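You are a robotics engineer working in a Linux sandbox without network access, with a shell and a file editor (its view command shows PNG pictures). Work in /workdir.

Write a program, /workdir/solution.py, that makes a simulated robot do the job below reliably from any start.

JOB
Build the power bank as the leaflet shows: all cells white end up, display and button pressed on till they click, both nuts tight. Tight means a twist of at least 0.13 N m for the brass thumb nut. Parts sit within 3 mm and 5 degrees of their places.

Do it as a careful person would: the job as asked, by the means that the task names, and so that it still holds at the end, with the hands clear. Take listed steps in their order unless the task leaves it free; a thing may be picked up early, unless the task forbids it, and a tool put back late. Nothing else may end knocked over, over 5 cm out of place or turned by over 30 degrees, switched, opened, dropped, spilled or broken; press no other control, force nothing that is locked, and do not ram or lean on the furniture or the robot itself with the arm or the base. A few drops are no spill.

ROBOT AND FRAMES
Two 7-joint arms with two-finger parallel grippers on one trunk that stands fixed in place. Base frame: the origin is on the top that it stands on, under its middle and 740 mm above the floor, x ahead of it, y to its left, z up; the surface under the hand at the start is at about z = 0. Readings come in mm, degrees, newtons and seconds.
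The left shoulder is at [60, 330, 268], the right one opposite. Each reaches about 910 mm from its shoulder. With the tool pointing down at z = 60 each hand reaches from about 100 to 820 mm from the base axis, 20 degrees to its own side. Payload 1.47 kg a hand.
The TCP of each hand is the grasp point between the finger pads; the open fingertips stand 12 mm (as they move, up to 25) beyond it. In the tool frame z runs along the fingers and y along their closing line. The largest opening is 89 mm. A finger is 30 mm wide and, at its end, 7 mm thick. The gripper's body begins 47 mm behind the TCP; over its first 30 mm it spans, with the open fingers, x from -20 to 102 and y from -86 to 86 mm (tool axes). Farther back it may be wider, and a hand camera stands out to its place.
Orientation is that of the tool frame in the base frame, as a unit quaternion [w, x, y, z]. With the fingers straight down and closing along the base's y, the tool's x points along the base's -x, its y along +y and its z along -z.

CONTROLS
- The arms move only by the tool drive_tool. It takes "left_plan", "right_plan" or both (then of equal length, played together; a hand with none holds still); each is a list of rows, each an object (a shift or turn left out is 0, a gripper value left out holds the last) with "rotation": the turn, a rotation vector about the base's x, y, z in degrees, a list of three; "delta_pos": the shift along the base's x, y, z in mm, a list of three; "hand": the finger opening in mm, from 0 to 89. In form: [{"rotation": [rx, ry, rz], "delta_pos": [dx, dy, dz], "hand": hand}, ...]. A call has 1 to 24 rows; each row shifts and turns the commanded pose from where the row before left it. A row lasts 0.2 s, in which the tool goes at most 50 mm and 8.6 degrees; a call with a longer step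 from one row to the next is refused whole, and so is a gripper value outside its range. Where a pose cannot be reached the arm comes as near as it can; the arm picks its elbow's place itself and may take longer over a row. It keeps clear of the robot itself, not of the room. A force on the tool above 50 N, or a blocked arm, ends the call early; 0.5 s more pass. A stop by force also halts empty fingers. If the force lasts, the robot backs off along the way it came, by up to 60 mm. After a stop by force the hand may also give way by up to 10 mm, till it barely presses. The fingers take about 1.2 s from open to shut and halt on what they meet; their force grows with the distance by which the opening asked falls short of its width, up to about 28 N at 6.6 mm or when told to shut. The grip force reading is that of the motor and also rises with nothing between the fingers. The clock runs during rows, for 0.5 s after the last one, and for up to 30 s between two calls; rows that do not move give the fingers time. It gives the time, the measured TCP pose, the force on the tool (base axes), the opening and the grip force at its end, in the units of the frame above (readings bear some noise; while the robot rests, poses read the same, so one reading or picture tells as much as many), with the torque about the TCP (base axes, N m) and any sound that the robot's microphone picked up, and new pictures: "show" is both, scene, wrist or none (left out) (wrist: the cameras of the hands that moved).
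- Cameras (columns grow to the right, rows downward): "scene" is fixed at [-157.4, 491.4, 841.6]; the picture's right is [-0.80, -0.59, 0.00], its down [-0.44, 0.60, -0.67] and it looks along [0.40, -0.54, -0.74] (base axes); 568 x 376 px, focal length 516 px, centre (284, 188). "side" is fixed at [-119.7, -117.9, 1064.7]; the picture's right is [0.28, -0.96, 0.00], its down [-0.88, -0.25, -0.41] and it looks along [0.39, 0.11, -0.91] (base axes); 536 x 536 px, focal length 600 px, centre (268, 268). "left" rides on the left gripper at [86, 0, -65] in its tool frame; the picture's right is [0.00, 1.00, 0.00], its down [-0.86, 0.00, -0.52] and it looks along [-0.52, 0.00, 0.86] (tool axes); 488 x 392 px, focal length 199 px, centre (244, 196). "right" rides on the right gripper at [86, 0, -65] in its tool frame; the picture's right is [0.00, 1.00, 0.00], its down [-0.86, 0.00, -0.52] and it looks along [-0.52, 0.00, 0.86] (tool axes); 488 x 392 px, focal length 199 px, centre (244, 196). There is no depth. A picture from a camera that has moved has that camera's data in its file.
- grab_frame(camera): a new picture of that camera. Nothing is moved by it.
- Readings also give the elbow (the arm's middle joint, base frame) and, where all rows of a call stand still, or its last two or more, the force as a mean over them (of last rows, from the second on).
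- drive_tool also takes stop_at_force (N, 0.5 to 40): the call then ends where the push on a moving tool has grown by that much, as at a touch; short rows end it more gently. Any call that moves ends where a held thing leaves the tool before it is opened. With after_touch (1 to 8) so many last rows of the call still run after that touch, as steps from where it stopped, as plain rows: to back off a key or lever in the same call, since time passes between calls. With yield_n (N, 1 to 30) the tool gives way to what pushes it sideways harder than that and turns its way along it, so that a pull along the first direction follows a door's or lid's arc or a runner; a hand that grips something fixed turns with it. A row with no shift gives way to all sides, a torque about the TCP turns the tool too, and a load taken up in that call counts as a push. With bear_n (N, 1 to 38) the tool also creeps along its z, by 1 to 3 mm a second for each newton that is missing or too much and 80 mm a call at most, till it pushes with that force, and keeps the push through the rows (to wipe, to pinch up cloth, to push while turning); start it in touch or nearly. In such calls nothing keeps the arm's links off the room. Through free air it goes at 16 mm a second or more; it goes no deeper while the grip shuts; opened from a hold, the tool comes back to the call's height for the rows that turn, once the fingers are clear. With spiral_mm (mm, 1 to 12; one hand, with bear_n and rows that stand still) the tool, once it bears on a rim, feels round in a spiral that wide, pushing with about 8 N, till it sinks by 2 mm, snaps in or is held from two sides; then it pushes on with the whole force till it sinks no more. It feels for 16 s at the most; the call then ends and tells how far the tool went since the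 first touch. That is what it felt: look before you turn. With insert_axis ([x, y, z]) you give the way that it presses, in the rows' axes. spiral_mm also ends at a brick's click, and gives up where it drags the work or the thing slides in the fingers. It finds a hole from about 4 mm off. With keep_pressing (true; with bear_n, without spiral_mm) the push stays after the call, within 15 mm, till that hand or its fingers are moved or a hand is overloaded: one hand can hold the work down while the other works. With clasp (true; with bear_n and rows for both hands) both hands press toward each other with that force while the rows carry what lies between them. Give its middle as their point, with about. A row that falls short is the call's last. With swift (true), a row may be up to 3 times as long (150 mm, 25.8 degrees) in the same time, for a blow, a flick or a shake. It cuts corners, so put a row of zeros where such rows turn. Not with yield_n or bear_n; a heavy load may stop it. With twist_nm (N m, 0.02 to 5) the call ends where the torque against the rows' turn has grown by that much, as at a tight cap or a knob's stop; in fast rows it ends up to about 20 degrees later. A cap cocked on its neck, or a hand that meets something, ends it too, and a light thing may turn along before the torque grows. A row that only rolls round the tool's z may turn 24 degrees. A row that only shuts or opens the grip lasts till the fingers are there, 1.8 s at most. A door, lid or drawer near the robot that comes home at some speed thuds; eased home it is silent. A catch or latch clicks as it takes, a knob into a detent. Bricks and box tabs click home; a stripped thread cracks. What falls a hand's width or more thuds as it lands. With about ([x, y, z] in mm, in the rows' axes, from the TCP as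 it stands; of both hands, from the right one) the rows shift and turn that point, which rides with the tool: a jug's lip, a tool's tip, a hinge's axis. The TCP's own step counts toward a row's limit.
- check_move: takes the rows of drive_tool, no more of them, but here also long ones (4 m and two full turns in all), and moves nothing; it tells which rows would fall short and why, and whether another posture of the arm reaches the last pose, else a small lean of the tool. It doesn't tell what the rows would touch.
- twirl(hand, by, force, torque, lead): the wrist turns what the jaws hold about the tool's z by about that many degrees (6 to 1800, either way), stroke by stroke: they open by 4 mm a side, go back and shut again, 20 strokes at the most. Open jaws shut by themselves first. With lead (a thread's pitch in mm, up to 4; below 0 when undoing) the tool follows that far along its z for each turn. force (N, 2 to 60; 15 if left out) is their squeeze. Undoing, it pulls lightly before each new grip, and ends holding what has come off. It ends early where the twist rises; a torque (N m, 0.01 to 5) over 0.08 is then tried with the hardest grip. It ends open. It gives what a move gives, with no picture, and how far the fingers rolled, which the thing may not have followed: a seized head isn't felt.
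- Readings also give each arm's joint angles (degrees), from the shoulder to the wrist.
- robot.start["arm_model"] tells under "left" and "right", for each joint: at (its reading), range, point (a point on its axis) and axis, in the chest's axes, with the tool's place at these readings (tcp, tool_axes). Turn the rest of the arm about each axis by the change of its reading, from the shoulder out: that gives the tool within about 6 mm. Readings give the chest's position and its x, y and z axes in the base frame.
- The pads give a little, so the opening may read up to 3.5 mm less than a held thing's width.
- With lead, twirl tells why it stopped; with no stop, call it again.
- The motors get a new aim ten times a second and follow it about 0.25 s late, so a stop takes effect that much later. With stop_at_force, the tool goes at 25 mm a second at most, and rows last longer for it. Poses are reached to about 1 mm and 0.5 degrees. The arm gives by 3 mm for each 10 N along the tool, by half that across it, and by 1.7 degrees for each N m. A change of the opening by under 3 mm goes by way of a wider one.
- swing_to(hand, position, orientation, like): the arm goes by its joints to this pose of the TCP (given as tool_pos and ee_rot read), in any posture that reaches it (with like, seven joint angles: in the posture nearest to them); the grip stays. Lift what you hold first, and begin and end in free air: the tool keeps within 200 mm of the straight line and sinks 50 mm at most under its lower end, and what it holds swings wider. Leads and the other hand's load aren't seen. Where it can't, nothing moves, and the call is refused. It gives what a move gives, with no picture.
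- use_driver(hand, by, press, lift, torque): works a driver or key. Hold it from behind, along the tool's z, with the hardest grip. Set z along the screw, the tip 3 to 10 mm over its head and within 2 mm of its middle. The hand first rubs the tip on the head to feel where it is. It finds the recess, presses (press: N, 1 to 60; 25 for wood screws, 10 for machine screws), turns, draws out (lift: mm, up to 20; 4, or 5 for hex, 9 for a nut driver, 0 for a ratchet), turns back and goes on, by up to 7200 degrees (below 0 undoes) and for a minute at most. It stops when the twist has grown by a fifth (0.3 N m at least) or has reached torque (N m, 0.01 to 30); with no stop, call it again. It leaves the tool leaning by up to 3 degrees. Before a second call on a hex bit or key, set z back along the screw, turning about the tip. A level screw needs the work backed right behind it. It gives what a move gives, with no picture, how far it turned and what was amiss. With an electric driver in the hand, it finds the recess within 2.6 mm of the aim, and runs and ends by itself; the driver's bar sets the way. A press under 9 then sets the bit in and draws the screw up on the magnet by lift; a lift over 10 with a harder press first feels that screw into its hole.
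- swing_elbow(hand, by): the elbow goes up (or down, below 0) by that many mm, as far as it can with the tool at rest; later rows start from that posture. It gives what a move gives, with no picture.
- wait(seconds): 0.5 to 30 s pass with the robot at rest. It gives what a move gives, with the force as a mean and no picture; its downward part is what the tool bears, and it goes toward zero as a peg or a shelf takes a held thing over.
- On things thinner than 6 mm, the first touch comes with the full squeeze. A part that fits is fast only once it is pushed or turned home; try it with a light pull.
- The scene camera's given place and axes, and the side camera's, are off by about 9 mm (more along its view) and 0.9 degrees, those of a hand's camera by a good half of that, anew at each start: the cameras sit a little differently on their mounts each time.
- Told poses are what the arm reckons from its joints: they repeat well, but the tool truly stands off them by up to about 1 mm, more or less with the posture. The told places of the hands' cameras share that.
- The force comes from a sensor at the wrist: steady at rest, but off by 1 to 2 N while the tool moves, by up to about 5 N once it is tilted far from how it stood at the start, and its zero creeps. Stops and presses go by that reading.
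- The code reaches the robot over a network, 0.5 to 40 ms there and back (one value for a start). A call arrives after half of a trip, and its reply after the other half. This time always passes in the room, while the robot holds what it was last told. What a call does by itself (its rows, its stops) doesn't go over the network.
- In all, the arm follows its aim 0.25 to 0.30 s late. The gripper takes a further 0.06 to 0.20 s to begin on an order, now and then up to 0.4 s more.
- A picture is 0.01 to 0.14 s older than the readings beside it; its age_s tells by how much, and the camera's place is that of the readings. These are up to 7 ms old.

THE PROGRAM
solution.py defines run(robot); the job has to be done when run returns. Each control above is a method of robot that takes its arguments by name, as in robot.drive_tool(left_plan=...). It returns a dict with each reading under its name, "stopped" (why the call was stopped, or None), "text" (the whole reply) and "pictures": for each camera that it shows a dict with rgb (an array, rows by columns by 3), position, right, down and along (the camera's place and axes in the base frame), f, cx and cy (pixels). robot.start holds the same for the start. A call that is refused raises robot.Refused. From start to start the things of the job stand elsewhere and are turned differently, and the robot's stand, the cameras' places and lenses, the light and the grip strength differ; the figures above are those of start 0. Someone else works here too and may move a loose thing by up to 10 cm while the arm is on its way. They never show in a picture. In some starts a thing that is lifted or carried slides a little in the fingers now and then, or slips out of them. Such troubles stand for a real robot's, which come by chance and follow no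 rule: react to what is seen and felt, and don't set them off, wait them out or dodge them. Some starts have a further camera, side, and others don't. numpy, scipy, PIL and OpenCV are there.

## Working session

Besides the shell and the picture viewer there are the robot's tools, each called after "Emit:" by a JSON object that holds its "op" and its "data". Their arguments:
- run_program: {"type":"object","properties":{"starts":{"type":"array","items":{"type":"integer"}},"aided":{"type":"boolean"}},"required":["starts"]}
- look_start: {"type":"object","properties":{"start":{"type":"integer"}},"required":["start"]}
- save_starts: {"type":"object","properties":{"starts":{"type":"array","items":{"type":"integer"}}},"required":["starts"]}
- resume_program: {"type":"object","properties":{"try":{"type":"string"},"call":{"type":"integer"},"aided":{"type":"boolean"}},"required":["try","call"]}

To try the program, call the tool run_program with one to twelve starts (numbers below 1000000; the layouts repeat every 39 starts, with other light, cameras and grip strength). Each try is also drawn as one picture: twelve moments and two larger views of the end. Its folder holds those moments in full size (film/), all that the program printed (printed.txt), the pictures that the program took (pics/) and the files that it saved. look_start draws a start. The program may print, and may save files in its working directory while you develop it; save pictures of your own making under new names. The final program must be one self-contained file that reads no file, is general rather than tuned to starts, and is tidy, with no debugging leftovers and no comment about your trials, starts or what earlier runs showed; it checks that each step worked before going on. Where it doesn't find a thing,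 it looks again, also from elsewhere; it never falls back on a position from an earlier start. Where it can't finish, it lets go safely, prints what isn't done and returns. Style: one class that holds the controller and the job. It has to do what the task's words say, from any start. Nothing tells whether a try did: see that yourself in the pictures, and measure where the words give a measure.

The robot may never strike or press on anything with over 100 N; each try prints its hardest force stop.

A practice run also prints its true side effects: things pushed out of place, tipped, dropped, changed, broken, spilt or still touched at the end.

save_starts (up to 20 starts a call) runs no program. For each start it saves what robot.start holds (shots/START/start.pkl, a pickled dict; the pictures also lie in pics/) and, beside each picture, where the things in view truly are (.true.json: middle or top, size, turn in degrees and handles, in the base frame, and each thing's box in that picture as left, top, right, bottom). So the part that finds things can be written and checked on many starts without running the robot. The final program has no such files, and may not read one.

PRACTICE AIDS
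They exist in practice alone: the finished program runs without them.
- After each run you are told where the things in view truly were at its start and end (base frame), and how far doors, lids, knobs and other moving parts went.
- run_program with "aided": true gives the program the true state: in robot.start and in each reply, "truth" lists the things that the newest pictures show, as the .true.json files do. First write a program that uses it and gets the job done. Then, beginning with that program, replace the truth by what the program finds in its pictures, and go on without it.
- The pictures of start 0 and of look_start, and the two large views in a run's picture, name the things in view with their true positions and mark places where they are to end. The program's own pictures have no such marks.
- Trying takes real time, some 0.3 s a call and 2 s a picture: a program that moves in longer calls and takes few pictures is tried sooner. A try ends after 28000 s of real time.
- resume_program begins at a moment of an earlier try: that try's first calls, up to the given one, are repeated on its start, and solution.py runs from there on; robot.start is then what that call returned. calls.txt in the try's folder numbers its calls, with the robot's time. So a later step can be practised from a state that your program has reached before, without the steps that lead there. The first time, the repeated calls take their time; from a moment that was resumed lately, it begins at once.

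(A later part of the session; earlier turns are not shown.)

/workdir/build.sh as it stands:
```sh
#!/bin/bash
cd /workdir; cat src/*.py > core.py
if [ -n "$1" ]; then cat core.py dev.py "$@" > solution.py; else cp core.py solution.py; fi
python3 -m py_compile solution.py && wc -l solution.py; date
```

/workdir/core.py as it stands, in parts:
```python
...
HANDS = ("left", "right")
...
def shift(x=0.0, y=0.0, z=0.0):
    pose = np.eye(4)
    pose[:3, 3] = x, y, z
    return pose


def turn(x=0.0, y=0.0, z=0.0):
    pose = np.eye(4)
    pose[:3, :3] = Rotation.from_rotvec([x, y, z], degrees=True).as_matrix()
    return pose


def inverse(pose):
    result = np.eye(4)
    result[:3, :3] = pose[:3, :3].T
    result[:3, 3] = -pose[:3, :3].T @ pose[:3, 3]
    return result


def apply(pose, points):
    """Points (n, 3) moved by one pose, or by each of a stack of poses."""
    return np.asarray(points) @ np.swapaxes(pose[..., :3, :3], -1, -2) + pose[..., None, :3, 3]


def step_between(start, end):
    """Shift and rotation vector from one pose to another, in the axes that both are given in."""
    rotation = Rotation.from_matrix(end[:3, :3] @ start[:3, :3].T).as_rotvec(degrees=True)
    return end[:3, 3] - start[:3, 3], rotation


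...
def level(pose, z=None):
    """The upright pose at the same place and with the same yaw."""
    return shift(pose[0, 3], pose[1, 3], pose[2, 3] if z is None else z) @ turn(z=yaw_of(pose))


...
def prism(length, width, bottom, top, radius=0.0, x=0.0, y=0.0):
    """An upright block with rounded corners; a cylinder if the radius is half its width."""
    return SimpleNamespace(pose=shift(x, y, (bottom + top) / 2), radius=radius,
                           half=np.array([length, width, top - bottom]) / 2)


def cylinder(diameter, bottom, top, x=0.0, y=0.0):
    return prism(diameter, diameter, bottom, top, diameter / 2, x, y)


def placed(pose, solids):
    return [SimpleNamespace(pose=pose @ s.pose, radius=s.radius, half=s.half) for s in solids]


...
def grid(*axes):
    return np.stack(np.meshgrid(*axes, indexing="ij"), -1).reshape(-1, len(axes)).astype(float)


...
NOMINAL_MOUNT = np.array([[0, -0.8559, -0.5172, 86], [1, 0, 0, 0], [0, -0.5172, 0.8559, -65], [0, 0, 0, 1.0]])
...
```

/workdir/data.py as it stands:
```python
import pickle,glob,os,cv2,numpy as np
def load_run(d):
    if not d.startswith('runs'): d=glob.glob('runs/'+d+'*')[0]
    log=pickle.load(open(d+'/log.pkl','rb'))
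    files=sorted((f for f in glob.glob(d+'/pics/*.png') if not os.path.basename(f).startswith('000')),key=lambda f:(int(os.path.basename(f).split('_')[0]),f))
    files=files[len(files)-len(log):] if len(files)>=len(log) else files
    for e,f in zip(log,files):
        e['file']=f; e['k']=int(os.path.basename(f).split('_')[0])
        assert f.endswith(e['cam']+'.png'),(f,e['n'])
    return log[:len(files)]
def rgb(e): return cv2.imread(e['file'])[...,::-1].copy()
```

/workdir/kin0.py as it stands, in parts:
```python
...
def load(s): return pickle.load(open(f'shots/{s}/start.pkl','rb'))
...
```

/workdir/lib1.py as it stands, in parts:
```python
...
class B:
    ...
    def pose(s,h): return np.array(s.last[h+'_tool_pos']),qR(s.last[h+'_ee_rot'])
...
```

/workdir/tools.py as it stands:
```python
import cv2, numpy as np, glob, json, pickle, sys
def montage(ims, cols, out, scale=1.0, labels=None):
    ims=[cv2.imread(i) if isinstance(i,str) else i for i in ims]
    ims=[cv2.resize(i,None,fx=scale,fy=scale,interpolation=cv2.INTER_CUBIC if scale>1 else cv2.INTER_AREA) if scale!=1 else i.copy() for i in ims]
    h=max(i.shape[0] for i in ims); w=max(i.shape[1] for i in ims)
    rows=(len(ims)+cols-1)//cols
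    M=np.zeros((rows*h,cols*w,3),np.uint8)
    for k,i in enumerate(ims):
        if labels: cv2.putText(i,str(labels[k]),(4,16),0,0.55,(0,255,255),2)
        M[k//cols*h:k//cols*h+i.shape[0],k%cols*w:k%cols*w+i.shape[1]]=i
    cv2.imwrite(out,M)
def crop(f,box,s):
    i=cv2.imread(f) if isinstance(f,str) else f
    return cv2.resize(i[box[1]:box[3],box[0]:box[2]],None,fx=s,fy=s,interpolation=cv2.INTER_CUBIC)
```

View /workdir/v/b.png

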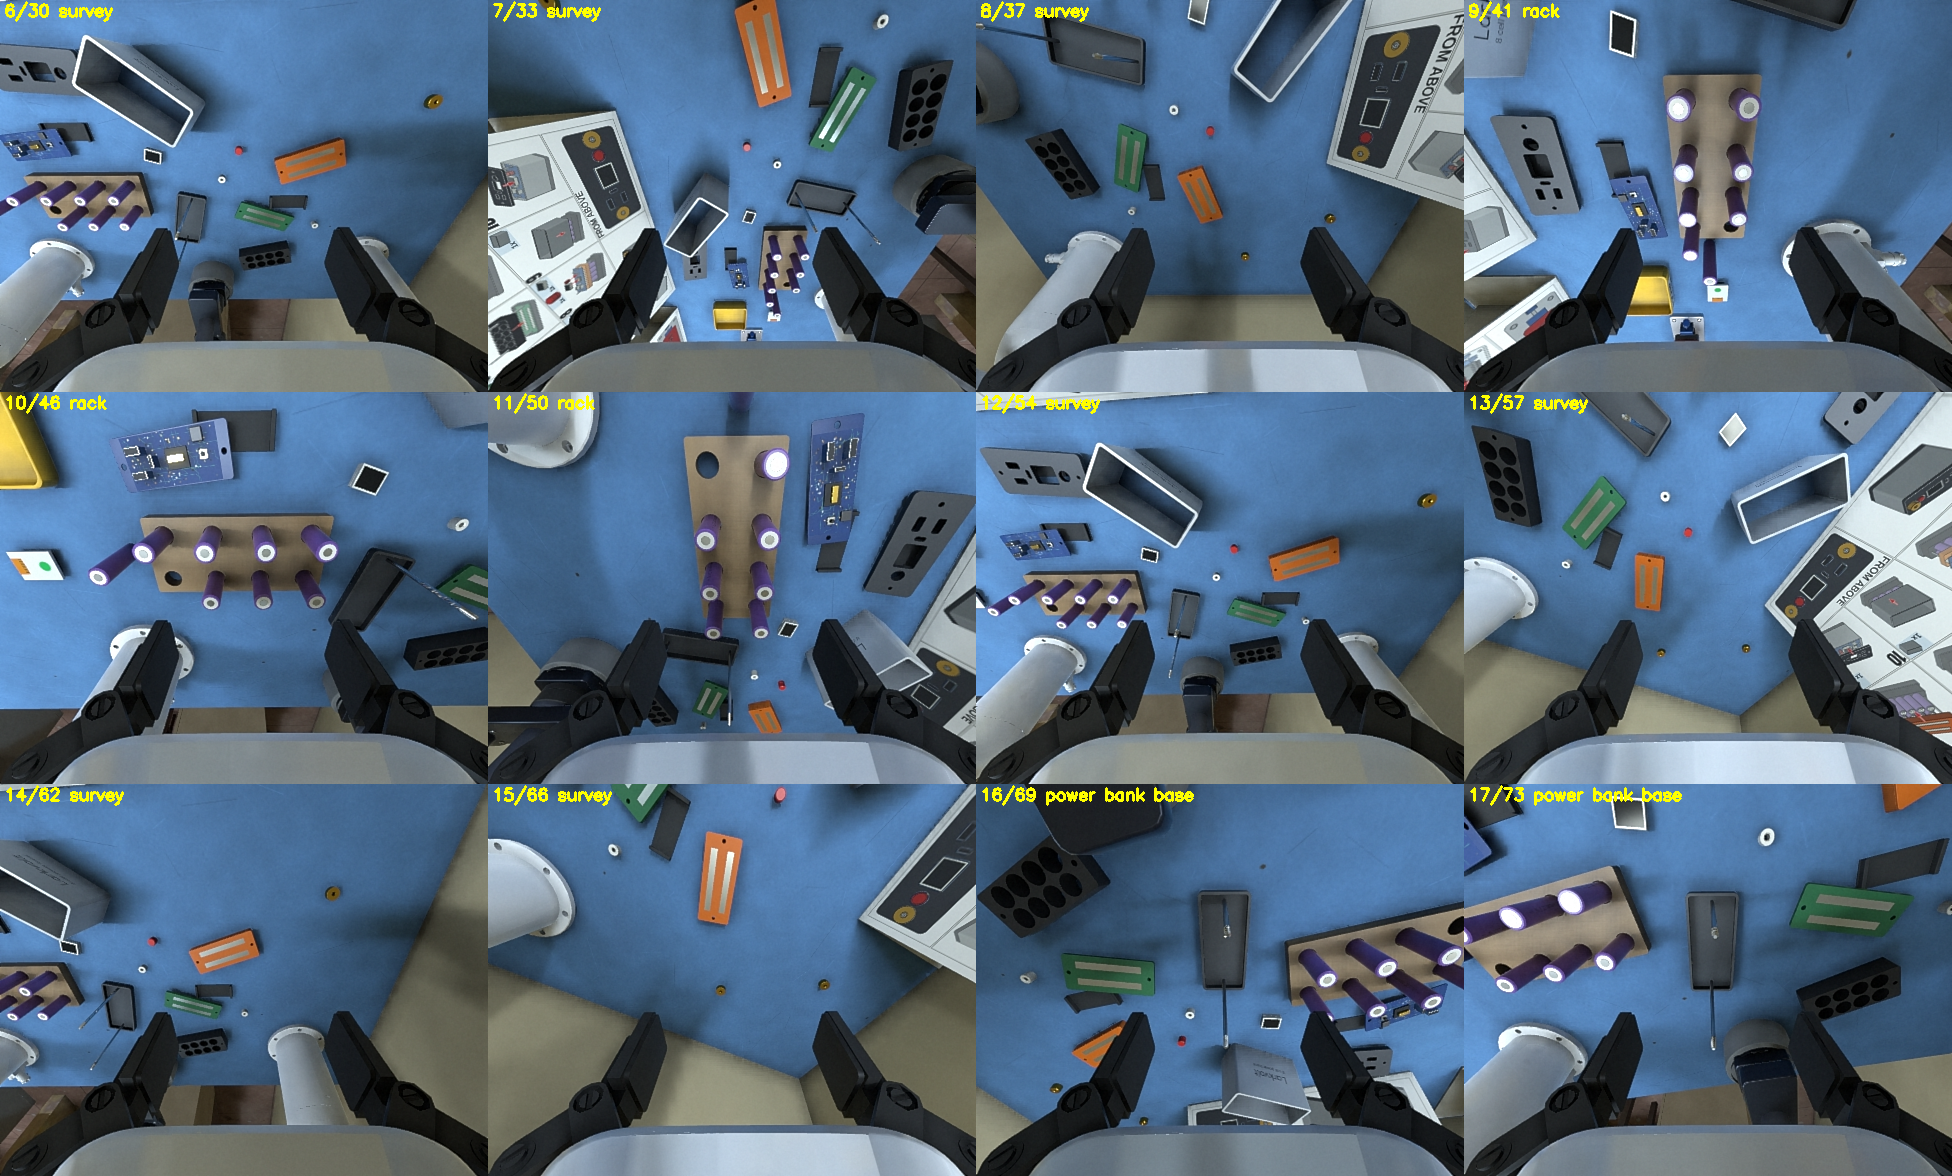

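View /workdir/v/a.png

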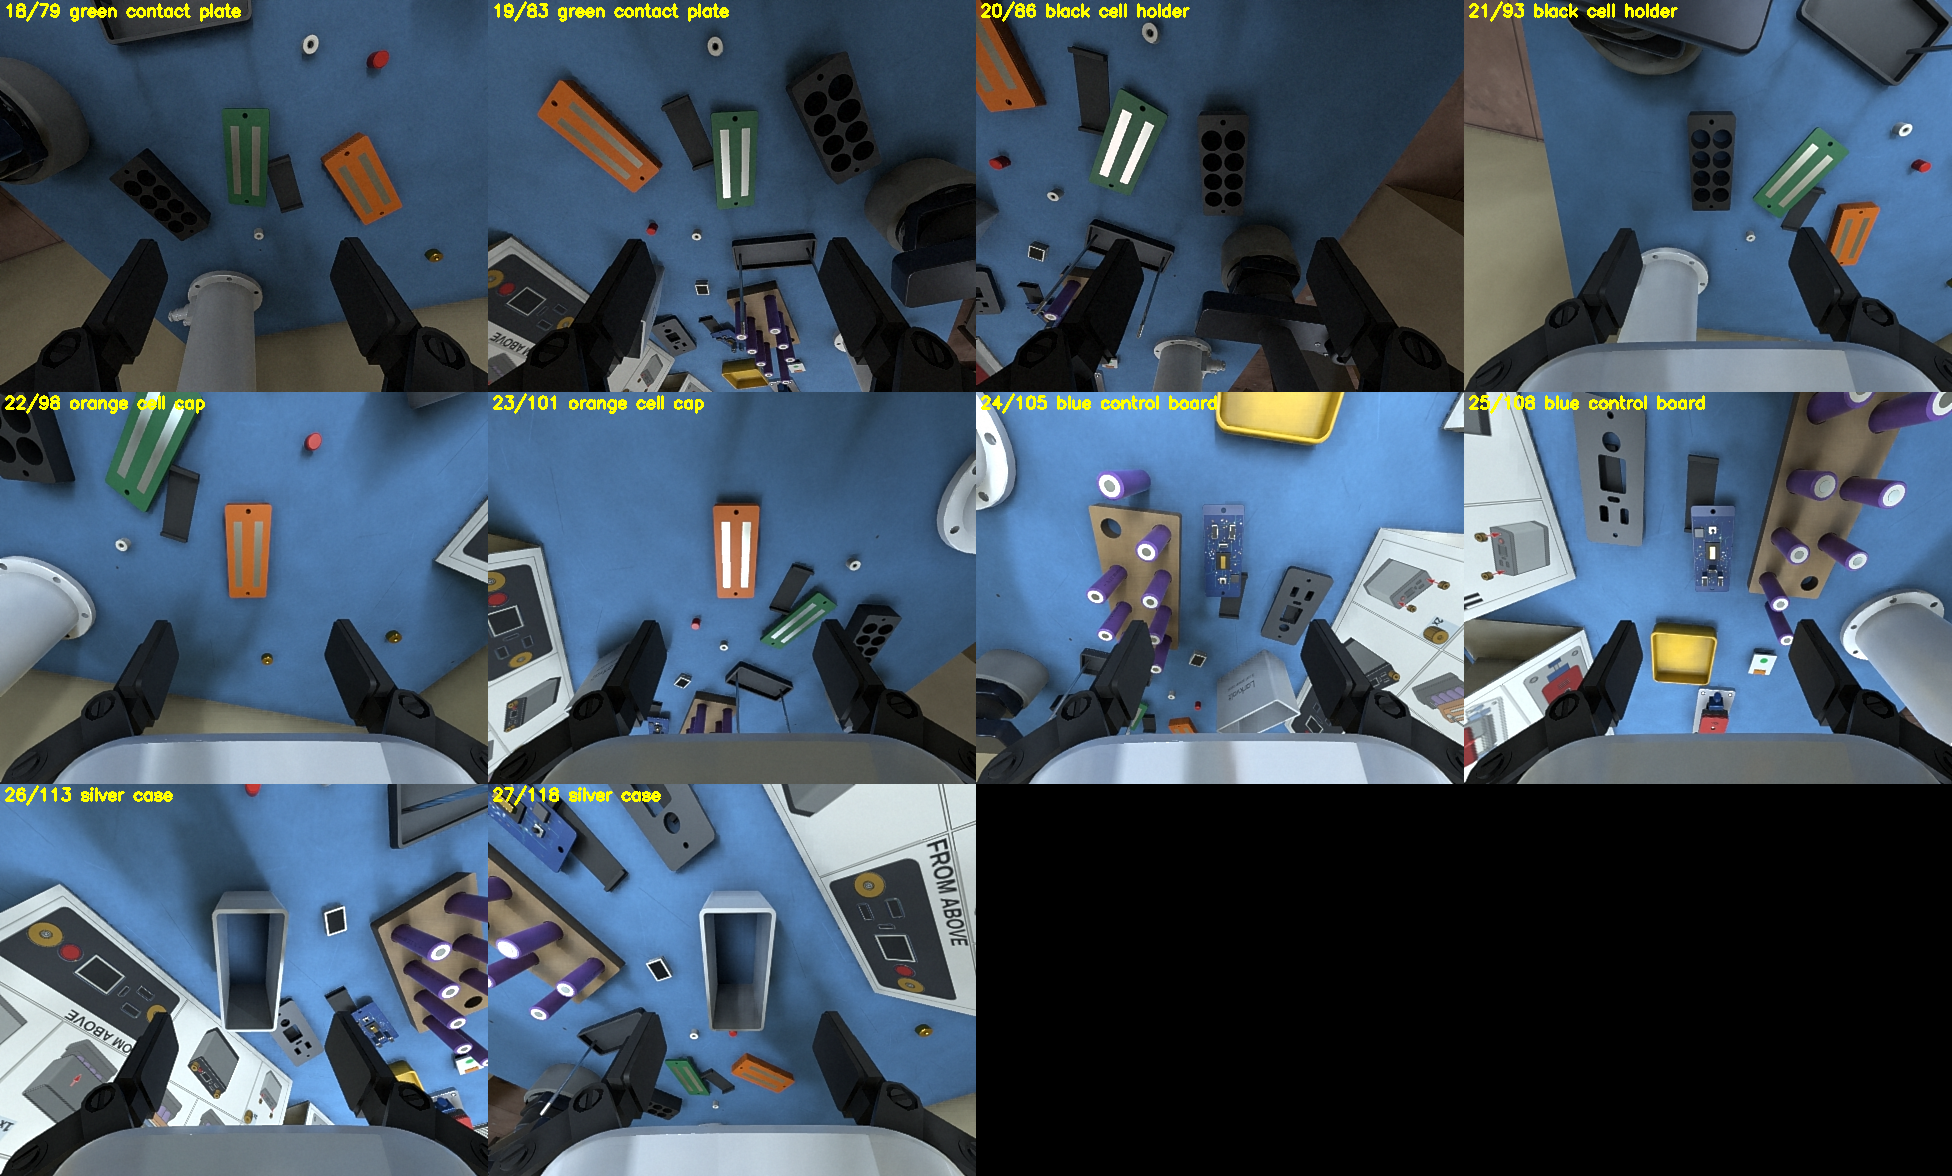

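```bash
cd /workdir && ls runs/004_start0/pics/*.png | wc -l; python3 - <<'E'
from tools import *
fs=sorted(glob.glob('runs/004_start0/pics/*.png'))[4:]
print([f[-13:] for f in fs])
montage([cv2.imread(f)[:300,60:430] for f in fs],6,'v/a.png',0.85,labels=[f[-13:-4] for f in fs])
E
```

```text
34
['005_right.png', '007_right.png', '009_right.png', '011_right.png', '014_right.png', '016_right.png', '018_right.png', '022_right.png', '024_right.png', '028_right.png', '030_right.png', '034_right.png', '036_right.png', '038_right.png', '042_right.png', '/047_left.png', '/049_left.png', '/052_left.png', '/054_left.png', '/058_left.png', '/060_left.png', '066_right.png', '073_right.png', '080_right.png', '087_right.png', '094_right.png', '101_right.png', '108_right.png', '115_right.png', '122_right.png']
```

View /workdir/v/a.png

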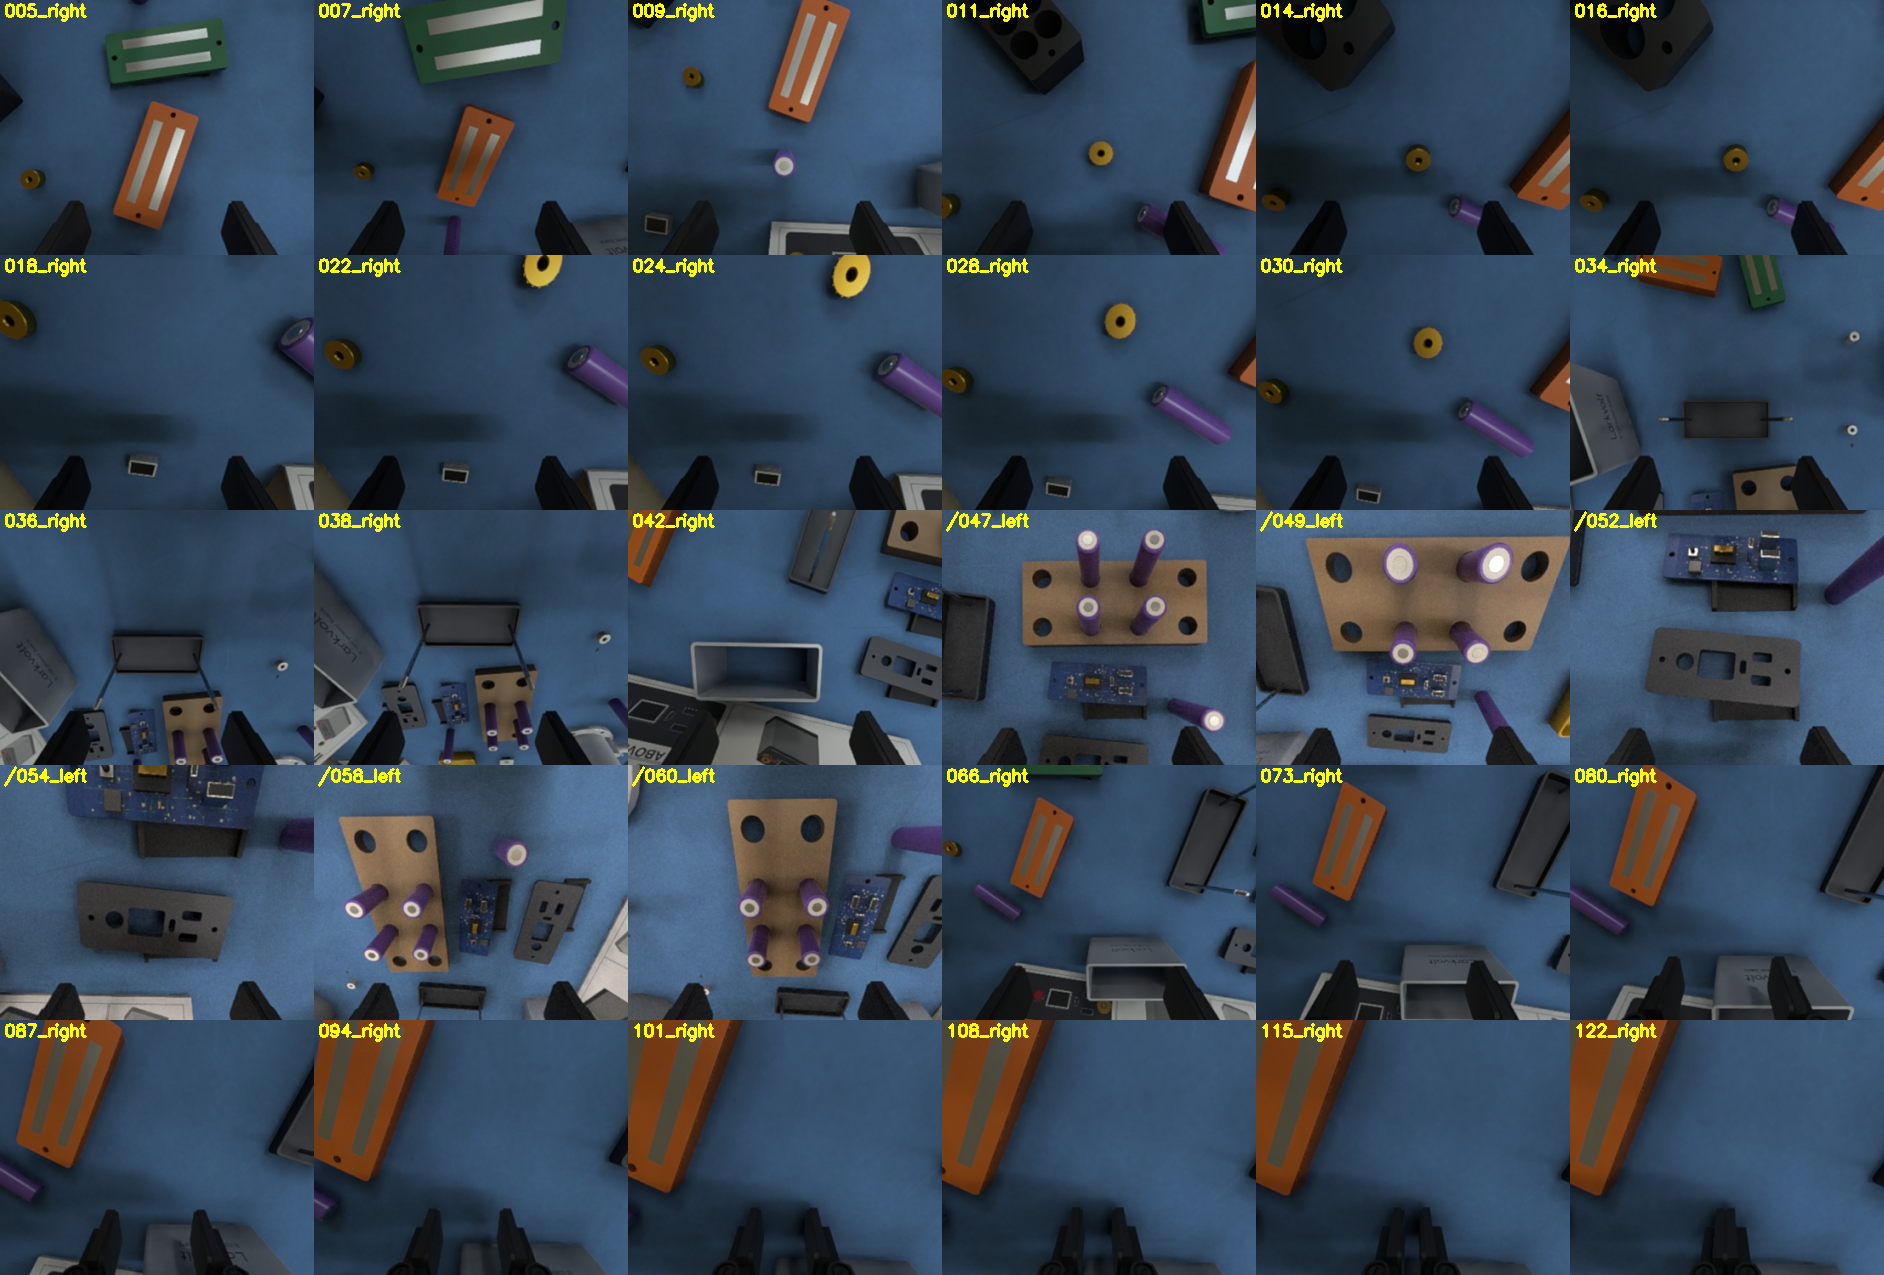

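```bash
cd /workdir && python3 - <<'E'
from tools import *
from data import *
ims=[]
for s,i in ((1,13),(2,14)):
    e=load_run(f'runs/006_start{s}')[i]
    im=cv2.imread(e['file']); im=(255*(im/255.)**0.55).astype(np.uint8)
    ims.append(crop(im,(50,205,440,392),4))
montage(ims,1,'v/a.png')
E
```

```text
(no output)
```

View /workdir/v/a.png

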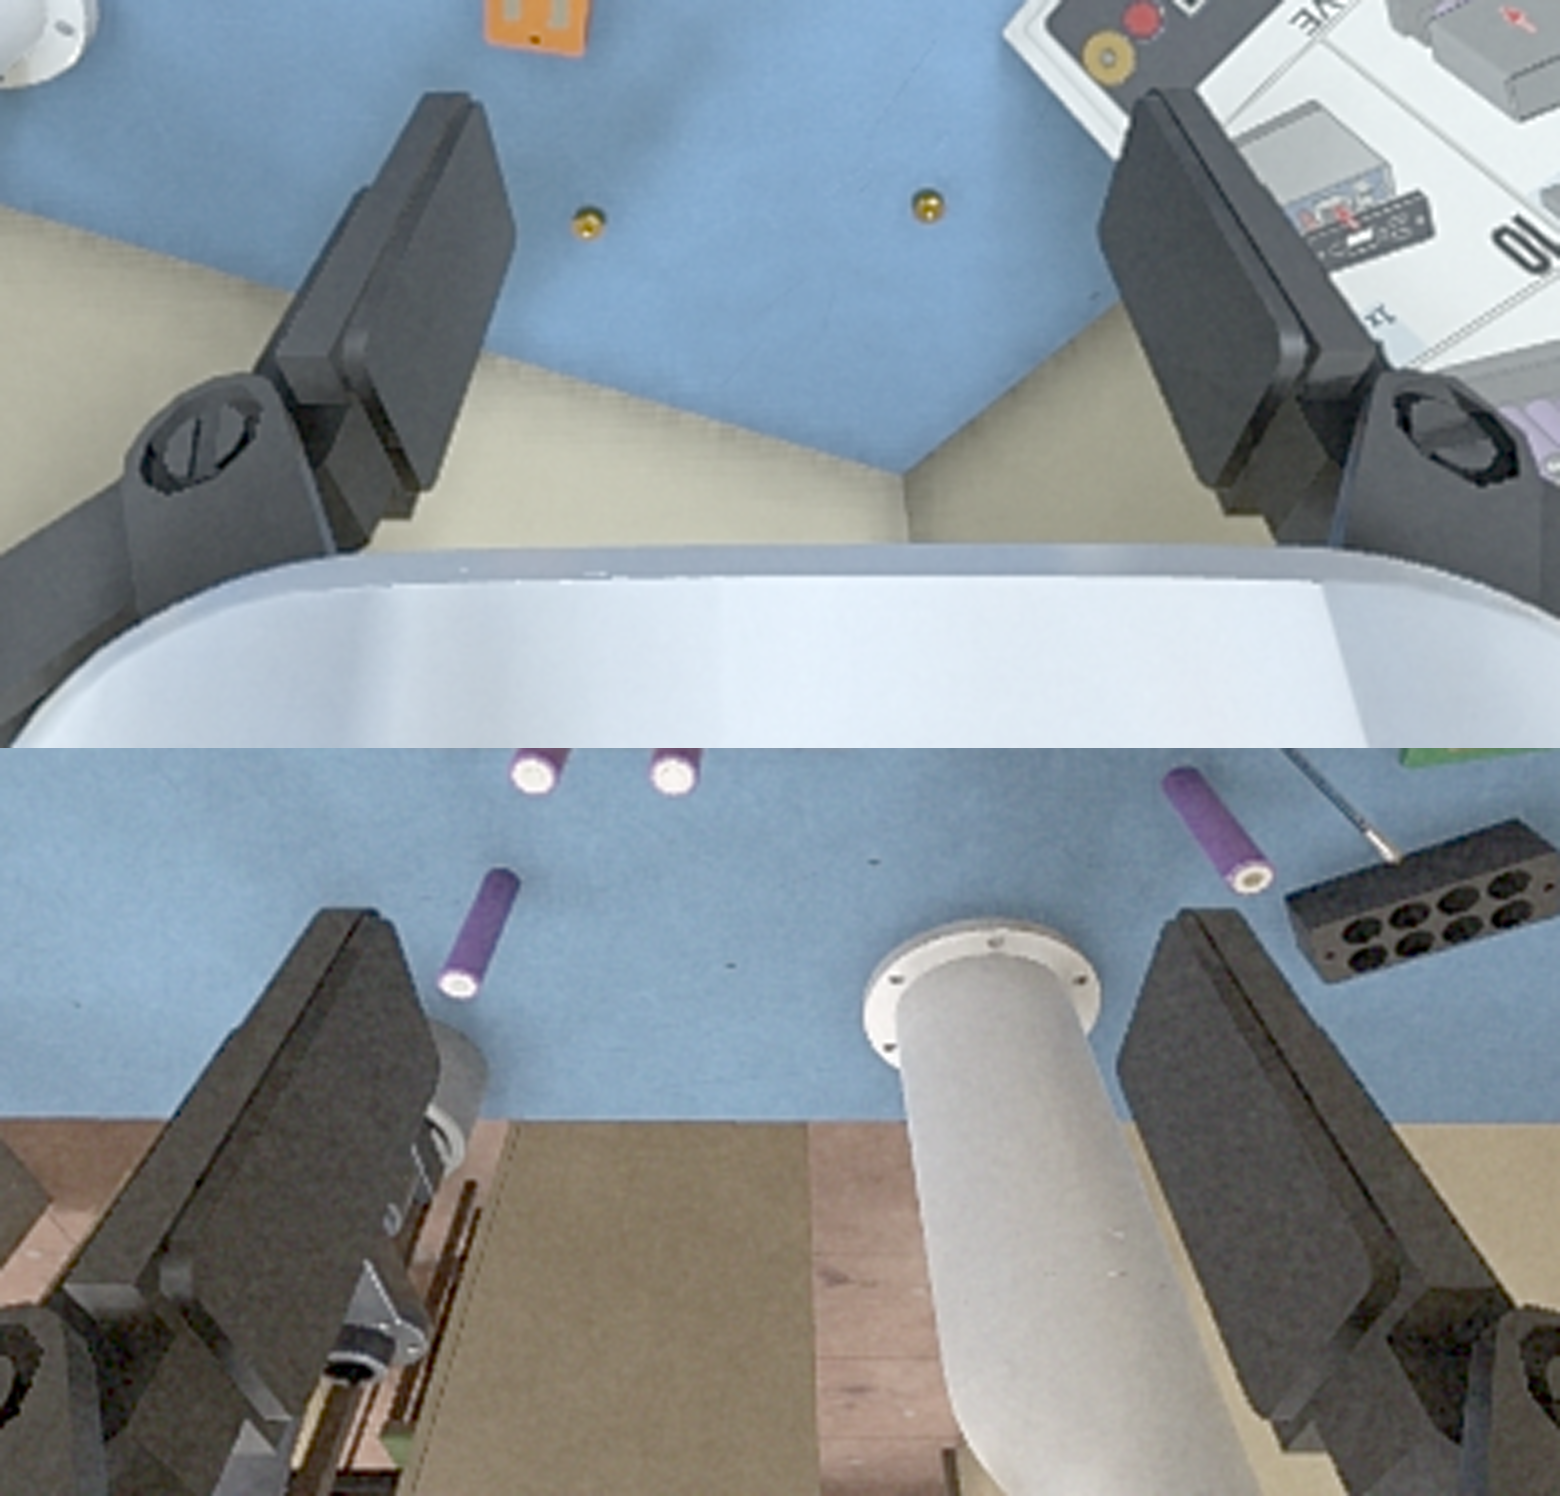

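```bash
cd /workdir && cat > src/30_edges.py <<'E'
# ----------------------------------------------------------------------------------------------
# Fitting a model's edges to pictures
# ----------------------------------------------------------------------------------------------

EDGE = np.dtype([("point", float, 3), ("span", float, 3), ("face", float, 3), ("wall", float, 3),
                 ("flat", bool), ("shade", float)])
EDGE_STEP = 2.5


def edges_of(solid, style="outline", shade=0):
    """Short pieces of a solid's edges: of its "outline", of a "cutout", or of its top as a flat "mark".

    shade is 1 where the inside is lighter than the outside, -1 where it is darker, else 0."""
    (length, width, height), radius = solid.half, solid.radius
    facets = 1 if radius == 0 else 3 if radius < min(length, width) else 6
    angles = np.radians(np.linspace(0, 90, facets + 1) + 90 * np.arange(4)[:, None])
    middles = np.array([(1, 1), (-1, 1), (-1, -1), (1, -1)]) * (length - radius, width - radius)
    corners = (middles[:, None] + radius * np.stack([np.cos(angles), np.sin(angles)], -1)).reshape(-1, 2)
    corners = np.c_[corners, np.zeros(len(corners))]
    corners = corners[np.linalg.norm(np.roll(corners, -1, 0) - corners, axis=1) > 1e-6]
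    sides, up = np.roll(corners, -1, 0) - corners, np.array([0, 0, 1.0])
    walls = np.cross(sides, up) / np.linalg.norm(sides, axis=1)[:, None] * (-1 if style == "cutout" else 1)
    lines = []
    for corner, side, wall, last_wall in zip(corners, sides, walls, np.roll(walls, 1, 0)):
        lines.append((corner + height * up, side, up, wall))
        if style != "mark":
            lines.append((corner - height * up, side, -up, wall))
        if style == "outline":
            lines.append((corner - height * up, 2 * height * up, last_wall, wall))
    pieces = []
    for start, span, face, wall in lines:
        count = int(np.ceil(np.linalg.norm(span) / EDGE_STEP))
        pieces += [(start + span * (k + 0.5) / count, span / count, face, wall, style == "mark", shade)
                   for k in range(count)]
    return placed_edges(solid.pose, np.array(pieces, EDGE))


def placed_edges(pose, edges):
    edges = edges.copy()
    edges["point"] = apply(pose, edges["point"])
    for name in ("span", "face", "wall"):
        edges[name] = edges[name] @ pose[:3, :3].T
    return edges


def view_of(picture, pose, blinds=()):
    """A picture with its camera's pose, and the solids close to the camera that hide things from it."""
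    image = cv2.GaussianBlur(picture["rgb"].astype(np.float32), (0, 0), 0.6)
    return SimpleNamespace(image=image, pose=pose, focus=picture["f"], blinds=list(blinds),
                           centre=np.array([picture["cx"], picture["cy"]]) - 0.5)


def project(view, points):
    """The pixels of points, and whether they lie within the picture."""
    seen = (points - view.pose[:3, 3]) @ view.pose[:3, :3]
    pixels = view.centre + view.focus * seen[..., :2] / np.maximum(seen[..., 2:], 1)
    inside = (pixels > 2).all(-1) & (pixels < np.array(view.image.shape[1::-1]) - 3).all(-1)
    return pixels, inside & (seen[..., 2] > 20)


def hidden(eye, points, solids):
    """Which points the solids, taken as boxes, hide from the eye."""
    result = np.zeros(points.shape[:-1], bool)
    for solid in solids:
        start = (eye - solid.pose[:3, 3]) @ solid.pose[:3, :3]
        way = (points - eye) @ solid.pose[:3, :3] + 1e-9
        half = solid.half - np.array([0.2, 0.2, 0]) * solid.radius
        first, second = (-half - start) / way, (half - start) / way
        enter, leave = np.minimum(first, second).max(-1), np.maximum(first, second).min(-1)
        result |= (enter < leave) & (leave > 0) & (enter < 0.99)
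    return result


def sample(image, pixels):
    return cv2.remap(image, pixels.astype(np.float32), None, cv2.INTER_CUBIC, borderMode=cv2.BORDER_REPLICATE)


def look_across(edges, pose, view, reach, blinds=()):
    """Looks across each visible edge piece, reach pixels to either side, at every half pixel.

    Gives how far each piece moves in the picture per mm and degree of the part, its weight, and the
    strength of the picture's edges along that line."""
    local = inverse(pose) @ view.pose
    rays = local[:3, 3] - edges["point"]
    facing, walled = (edges["face"] * rays).sum(1) > 0, (edges["wall"] * rays).sum(1) > 0
    points = apply(pose, edges["point"])
    pixels, inside = project(view, points)
    keep = inside & np.where(edges["flat"], facing, facing != walled)
    keep[keep] = ~hidden(view.pose[:3, 3], points[keep], view.blinds + list(blinds))
    edges, rays, pixels = edges[keep], rays[keep], pixels[keep]
    if not len(edges):
        return np.zeros((0, 6)), np.zeros(0), np.zeros((0, 4 * reach + 1))
    planes = np.cross(rays, edges["span"])
    planes *= np.sign((planes * (edges["wall"] + edges["face"] * ~edges["flat"][:, None])).sum(1))[:, None]
    normals, depths = planes @ local[:3, :2], -rays @ local[:3, 2]
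    sizes = np.linalg.norm(normals, axis=1) + 1e-9
    normals /= sizes[:, None]
    gains = planes * (view.focus / depths / sizes)[:, None]
    motion = np.c_[gains, np.radians(np.cross(edges["point"], gains))]
    weights = np.minimum(1, view.focus * sizes / depths ** 2 / 2)
    line = pixels[:, None] + normals[:, None] * np.arange(-reach - 0.5, reach + 1, 0.5)[:, None]
    aside = 0.6 * weights[:, None, None] * normals[:, None, ::-1] * (1, -1)
    colours = (sample(view.image, line + aside) + sample(view.image, line - aside)) / 2
    change = colours[:, :-2] - colours[:, 2:]
    strength = np.linalg.norm(change, axis=2) * (change.sum(2) * edges["shade"][:, None] >= 0)
    brightness = cv2.blur(colours.mean(2), (9, 1))[:, 1:-1]
    return motion, weights, strength / (np.mean(brightness, axis=1, keepdims=True) + 25)


def nearest_edges(strength, tolerance):
    """For each line the offset of its best edge near the middle, and how far that can be trusted."""
    before, here, after = strength[:, :-2], strength[:, 1:-1], strength[:, 2:]
    peaks = (here >= before) & (here > after)
    offsets = (np.arange(here.shape[1]) - here.shape[1] // 2
               + (before - after) / np.minimum(2 * (before + after - 2 * here), -1e-6)) / 2
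    trust = peaks * here ** 2 / (here ** 2 + 0.1 ** 2) / (1 + (offsets / tolerance) ** 2) ** 2
    best = np.arange(len(trust)), trust.argmax(1)
    return np.where(peaks[best], offsets[best], 0), trust[best]


def nudged(pose, offset):
    return pose @ shift(*offset[:3]) @ turn(*offset[3:])


def fit(edges, pose, views, spread, blinds=()):
    """Fits the edges to the views; spread tells how far the pose may be off (mm and degrees, own axes).

    Gives the pose, the share of the edges that the pictures bear out, and how much of them is in view."""
    def measured(offset, reach):
        found = [look_across(edges, nudged(pose, offset), view, reach, blinds) for view in views]
        return [np.concatenate(part) for part in zip(*found)]

    spread, reach = np.array(spread, float), 20
    motion, weights, strength = measured(np.zeros(6), reach)
    if weights.sum() < 4:
        return pose, 0.0, 0.0
    some = np.linspace(0, len(weights) - 1, min(len(weights), 300)).astype(int)
    merit = (strength ** 2 / (strength ** 2 + 0.15 ** 2) * weights[:, None])[some]
    random, parents = np.random.default_rng(0), np.zeros((1, 6))
    for scale, blur in ((1.0, 2.0), (0.4, 1.5), (0.2, 1.0), (0.1, 0.5)):
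        trials = np.repeat(parents, 800 // len(parents), 0) + random.normal(size=(800, 6)) * spread * scale
        trials = np.r_[parents, trials]
        columns = np.clip(np.rint(2 * (trials @ motion[some].T + reach)), 0, 4 * reach).astype(int)
        scores = cv2.GaussianBlur(merit, (9, 1), blur)[np.arange(len(some)), columns].sum(1) / weights[some].sum()
        parents = trials[np.argsort(0.004 * ((trials / spread) ** 2).sum(1) - scores)[:16]]
    offset = parents[0]
    for tolerance in (1.5, 1.2, 1.0, 0.8, 0.8):
        motion, weights, strength = measured(offset, 3)
        misses, trust = nearest_edges(strength, tolerance)
        weighted = motion.T * weights * trust
        offset = offset + np.linalg.solve(weighted @ motion + np.diag(spread ** -2),
                                          weighted @ misses - offset / spread ** 2)
    return nudged(pose, offset), (weights * trust).sum() / max(weights.sum(), 4), weights.sum()


E
cat > vd.py <<'E'
# development helpers for vision
import sys,json
from data import *
from tools import montage,crop
exec(open('core.py').read())
np.set_printoptions(suppress=True,precision=2,linewidth=170)
def tool_of(r,h):
    w,x,y,z=r[h+'_ee_rot']; T=shift(*r[h+'_tool_pos']); T[:3,:3]=Rotation.from_quat([x,y,z,w]).as_matrix(); return T
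def pic_pose(p):
    T=shift(*p['position']); T[:3,:3]=Rotation.from_matrix(np.array([p['right'],p['down'],p['along']]).T).as_matrix(); return T
def truth(s): return json.load(open(f'shots/{s%39}/pics/000_scene.true.json'))['things']
def draw(img,view,edges,pose,s=1,col=(0,255,0),blinds=()):
    local=inverse(pose)@view.pose; rays=local[:3,3]-edges['point']
    fa,wa=(edges['face']*rays).sum(1)>0,(edges['wall']*rays).sum(1)>0
    pts=apply(pose,edges['point']); px,ins=project(view,pts)
    k=ins&np.where(edges['flat'],fa,fa!=wa)&~hidden(view.pose[:3,3],pts,view.blinds+list(blinds))
    for u,v in px[k]: cv2.circle(img,(int(((u+.5)*s-.5)*16),int(((v+.5)*s-.5)*16)),int(10*max(1,s/3)),col,-1,cv2.LINE_AA,4)
    return px[k]
def big(view,s,g=1.0):
    im=np.clip(view.image[...,::-1],0,255); im=(255*(im/255)**g).astype(np.uint8)
    return cv2.resize(im,None,fx=s,fy=s,interpolation=cv2.INTER_CUBIC)
E
./build.sh; python3 - <<'E'
exec(open('vd.py').read())
log=load_run('runs/006_start1')
print(log[0]['pic'])
for e in log[:12]:
    T=tool_of(e['readings'],e['cam']); M=inverse(T)@pic_pose(e['pic'])
    print(e['cam'],M[:3,3],step_between(NOMINAL_MOUNT,M)[1],np.array(e['pic']['position'])-(T@NOMINAL_MOUNT)[:3,3],e['pic'].get('age_s'))
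E
```

```text
610 solution.py
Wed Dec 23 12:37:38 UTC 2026
{'position': array([417.4, 250.5, 304.3]), 'right': array([ 0., -1., -0.]), 'down': array([-0.86, -0.  ,  0.51]), 'along': array([-0.51, -0.  , -0.86]), 'f': 199.4, 'cx': 244.0, 'cy': 196.0, 'age_s': 0.039}
left [ 87.46  -0.18 -64.65] [-0.05  0.07  0.06] [ 1.46  0.19 -0.34] 0.039
left [ 86.2   -1.28 -64.1 ] [ 0.02 -0.01  0.  ] [ 1.28 -0.2  -0.9 ] 0.015
left [ 86.28   1.28 -64.15] [-0.05  0.02 -0.04] [ 1.28  0.28 -0.84] 0.035
left [ 86.11  -1.22 -64.22] [-0.02  0.01  0.02] [ 1.22 -0.11 -0.78] 0.036
left [ 87.53   0.02 -64.02] [-0.04  0.02 -0.01] [ 1.53 -0.01 -0.97] 0.039
left [ 86.67   1.12 -64.03] [-0.01 -0.12 -0.03] [ 1.12  0.68 -0.96] 0.022
right [ 88.37  -0.39 -64.78] [ 0.08  0.08 -0.02] [ 2.37  0.4  -0.23] 0.023
right [ 85.99  -2.04 -64.6 ] [ 0.09 -0.03 -0.04] [ 2.04 -0.   -0.4 ] 0.022
right [ 87.1   2.2 -64.5] [-0.06 -0.02  0.03] [ 2.2  1.1 -0.5] 0.032
right [ 85.9   -1.94 -64.71] [ 0.11  0.05 -0.  ] [ 1.94  0.1  -0.3 ] 0.035
right [ 88.74  -0.38 -64.56] [-0.06  0.11 -0.05] [ 2.74  0.37 -0.46] 0.021
right [ 86.42   2.26 -64.54] [-0.07 -0.02 -0.04] [ 2.26  0.42 -0.46] 0.036
```

```bash
cd /workdir && cat > models0.py <<'E'
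def E(*parts): return np.concatenate(parts)
RODS=(-47.5,47.5)
def holes(z,d=5): return E(*[edges_of(cylinder(d,z,z,x),'mark',-1) for x in RODS])
def strips(z,l=84,w=8,y=10.2): return E(*[edges_of(prism(l,w,z,z,0,0,s*y),'mark') for s in(-1,1)])
M={}
M['orange cell cap']=E(edges_of(prism(107,45,0,14,2)),holes(14),strips(14))
M['green contact plate']=E(edges_of(prism(107,45,0,4,2)),holes(4),strips(4.5))
M['black cell holder']=E(edges_of(prism(107,45,0,24,2),shade=-1),*[edges_of(cylinder(19,24,24,x,y),'mark',-1) for x,y in grid((-30.9,-10.3,10.3,30.9),(-10.3,10.3))])
M['purple cell']=E(edges_of(cylinder(18,0,65)),edges_of(cylinder(14.5,65,65),'mark',1))
M['silver case']=E(edges_of(prism(114,52,80,80,5),'mark',1),edges_of(prism(109,47,80,80,2.5),'mark',-1))
M['power bank base']=E(edges_of(prism(114,52,0,10,4),shade=-1))
M['white spacer']=E(edges_of(cylinder(12,10,10),'mark',1))
M['blue control board']=E(edges_of(prism(106,43,0,2,2)),holes(2))
E
cat > bundle0.py <<'E'
exec(open('vd.py').read()); exec(open('models0.py').read())
def adj(T):
    # twist in frame A (mm,deg) -> twist in frame B, where T maps A to B
    R,t=T[:3,:3],T[:3,3]; A=np.zeros((6,6)); A[:3,:3]=R; A[3:,3:]=R; A[:3,3:]=np.radians(np.cross(np.eye(3),t)@R); return A
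def prep(s,usepic=False):
    log=load_run(f'runs/006_start{s}'); 
    for e in log:
        T=tool_of(e['readings'],e['cam']); P=pic_pose(e['pic'])@inverse(NOMINAL_MOUNT)
        T[:3,:3]=P[:3,:3]
        e['T']=P if usepic else T
        bl=placed(e['T'],[prism(36,50,-60,14,0,0,y) for y in(-68,68)]+[prism(50,120,-160,-46)])
        e['v']=view_of(dict(e['pic'],rgb=rgb(e)),e['T']@NOMINAL_MOUNT,bl)
    return log
def things(s):
    return [dict(name=t['name'],pose=shift(*t['centre'][:2],t['foot_top_z'][0])@turn(z=t['yaw'])) for t in truth(s) if t['name'] in M and t['tilt']==0 and t['name'] not in('blue control board','green contact plate','white spacer')]
def calibrate(log,th,verbose=True):
    mount=NOMINAL_MOUNT.copy()
    allE=E(*[placed_edges(t['pose'],M[t['name']]) for t in th])
    ms=[]
    for e in log:
        if e['T'][2,3]<200 and len(log)>8: pass
        C=e['v'].pose=e['T']@mount
        p,sup,n=fit(placed_edges(inverse(C),allE),C,[e['v']],(6,6,6,.4,.4,.4))
        if n>60 and sup>.35: ms.append(np.r_[step_between(np.eye(4),inverse(p)@C)])
    ms=np.array(ms); mount=nudged(mount,np.median(ms,0))
    for it in range(10):
        N=6+6*len(th)+6*len(log)+1; H=np.zeros((N,N)); g=np.zeros(N); res=[]
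        for j,e in enumerate(log):
            e.setdefault('d',np.zeros(6))
            v=e['v']; v.pose=nudged(e['T'],e['d'])@mount
            for k,t in enumerate(th):
                J,w,S=look_across(M[t['name']],t['pose'],v,4)
                if w.sum()<6: continue
                r,tr=nearest_edges(S,2.0 if it<3 else 1.0); w=w*tr
                A=np.zeros((len(J),N)); A[:,:6]=-J@adj(inverse(t['pose'])@v.pose); A[:,6+6*k:12+6*k]=J
                A[:,6+6*len(th)+6*j:][:,:6]=-J@adj(inverse(t['pose'])@e['T'])
                H+=(A.T*w)@A; g+=(A.T*w)@r; res.append((w.sum(),(w*r*r).sum()))
        sp=np.r_[[8,8,8,1,1,1],np.tile([5,5,.05,.02,.02,5],len(th)),np.tile([.3,.3,.3,.04,.04,.04],len(log)),1]
        cur=np.r_[np.zeros(6+6*len(th)),np.concatenate([e['d'] for e in log]),0]
        d=np.linalg.solve(H+np.diag(sp**-2.),g-cur/sp**2)
        mount=nudged(mount,d[:6])
        for k,t in enumerate(th): t['pose']=level(nudged(t['pose'],d[6+6*k:12+6*k]),0)
        for j,e in enumerate(log): e['d']=e['d']+d[6+6*len(th)+6*j:][:6]
    res=np.array(res)
    for e in log: e['v'].pose=nudged(e['T'],e['d'])@mount
    if verbose: print(' rms %.2f'%np.sqrt(res[:,1].sum()/res[:,0].sum()),'mount',*step_between(NOMINAL_MOUNT,mount),'view sd',np.std([e['d'] for e in log],0))
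    return mount
if __name__=='__main__':
  out={}
  for s in (1,2,5,9):
    for up in (False,True):
      log=prep(s,up)
      for h in HANDS:
        th=things(s); th0=things(s); L=[e for e in log if e['cam']==h]
        print(s,up,h,len(L),end=''); m=calibrate(L,th)
        dd=np.array([t['pose'][:2,3]-u['pose'][:2,3] for t,u in zip(th,th0)]); print('      obj-truth',np.median(dd,0))
        if not up: out[s,h]=dict(mount=m,th=th,views=[dict(file=e['file'],T=e['T'],d=e['d'],tag=e['tag'],pic=e['pic']) for e in L])
  pickle.dump(out,open('calib0.pkl','wb'))
E
time python3 bundle0.py
```

```text
1 False left 9 rms 0.35 mount [-4.29 -0.66  3.88] [ 0.4  -0.29  0.77] view sd [0.2  0.25 0.22 0.02 0.02 0.01]
      obj-truth [-0.74  1.01]
1 False right 19 rms 0.34 mount [ 0.2  -3.93 -7.74] [-0.03 -0.51  0.42] view sd [0.21 0.17 0.17 0.02 0.02 0.02]
      obj-truth [-0.23  0.25]
1 True left 9 rms 0.35 mount [-4.6  -0.64  3.15] [ 0.41 -0.29  0.76] view sd [0.21 0.21 0.23 0.02 0.02 0.01]
      obj-truth [0.6 1.1]
1 True right 19 rms 0.34 mount [-0.08 -3.95 -8.07] [-0.02 -0.52  0.43] view sd [0.22 0.17 0.18 0.02 0.02 0.02]
      obj-truth [2.14 0.49]
2 False left 6 rms 0.36 mount [ 5.91  4.01 -1.72] [-0.32  0.47 -0.16] view sd [0.29 0.21 0.2  0.01 0.01 0.01]
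      obj-truth [ 0.02 -0.61]
2 False right 26 rms 0.34 mount [-5.13 -0.2   8.81] [0.03 0.12 0.03] view sd [0.22 0.26 0.14 0.02 0.01 0.02]
      obj-truth [-0.22  0.7 ]
2 True left 6 rms 0.36 mount [ 5.7   3.9  -2.38] [-0.32  0.47 -0.23] view sd [0.3  0.23 0.22 0.01 0.02 0.01]
      obj-truth [0.71 0.31]
2 True right 26 rms 0.34 mount [-5.46 -0.26  8.41] [0.03 0.12 0.04] view sd [0.19 0.28 0.11 0.02 0.01 0.02]
      obj-truth [0.73 2.52]
5 False left 6 rms 0.33 mount [-7.36 -2.68 11.47] [ 0.11  0.31 -0.58] view sd [0.17 0.3  0.15 0.01 0.02 0.01]
      obj-truth [-0.11 -0.42]
5 False right 22 rms 0.45 mount [2.96 0.77 3.61] [-0.01 -0.42 -0.22] view sd [0.34 0.36 0.22 0.04 0.03 0.02]
      obj-truth [-0.29  0.54]
5 True left 6 rms 0.33 mount [-7.81 -2.7  10.7 ] [ 0.12  0.33 -0.55] view sd [0.16 0.25 0.14 0.01 0.02 0.02]
      obj-truth [0.54 0.32]
5 True right 22 rms 0.45 mount [2.65 0.65 3.23] [-0.   -0.42 -0.24] view sd [0.32 0.4  0.23 0.04 0.02 0.03]
      obj-truth [1.02 1.87]
9 False left 8 rms 0.32 mount [  6.93  -4.4  -10.71] [ 0.12 -0.35  0.22] view sd [0.08 0.13 0.18 0.01 0.01 0.01]
      obj-truth [ 0.42 -0.03]
9 False right 20 rms 0.33 mount [ 7.75  1.49 -8.51] [0.01 0.05 0.3 ] view sd [0.23 0.19 0.15 0.01 0.01 0.02]
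      obj-truth [0.13 0.16]
9 True left 8 rms 0.32 mount [ 10.61  -4.34 -17.92] [ 0.12 -0.35  0.25] view sd [0.12 0.16 0.19 0.01 0.01 0.01]
      obj-truth [0.74 1.15]
9 True right 20 rms 0.33 mount [ 7.41  1.56 -8.91] [0.01 0.05 0.3 ] view sd [0.26 0.16 0.17 0.01 0.01 0.02]
      obj-truth [0.53 2.2 ]
real	0m53.718s
user	1m41.868s
sys	0m0.602s
```

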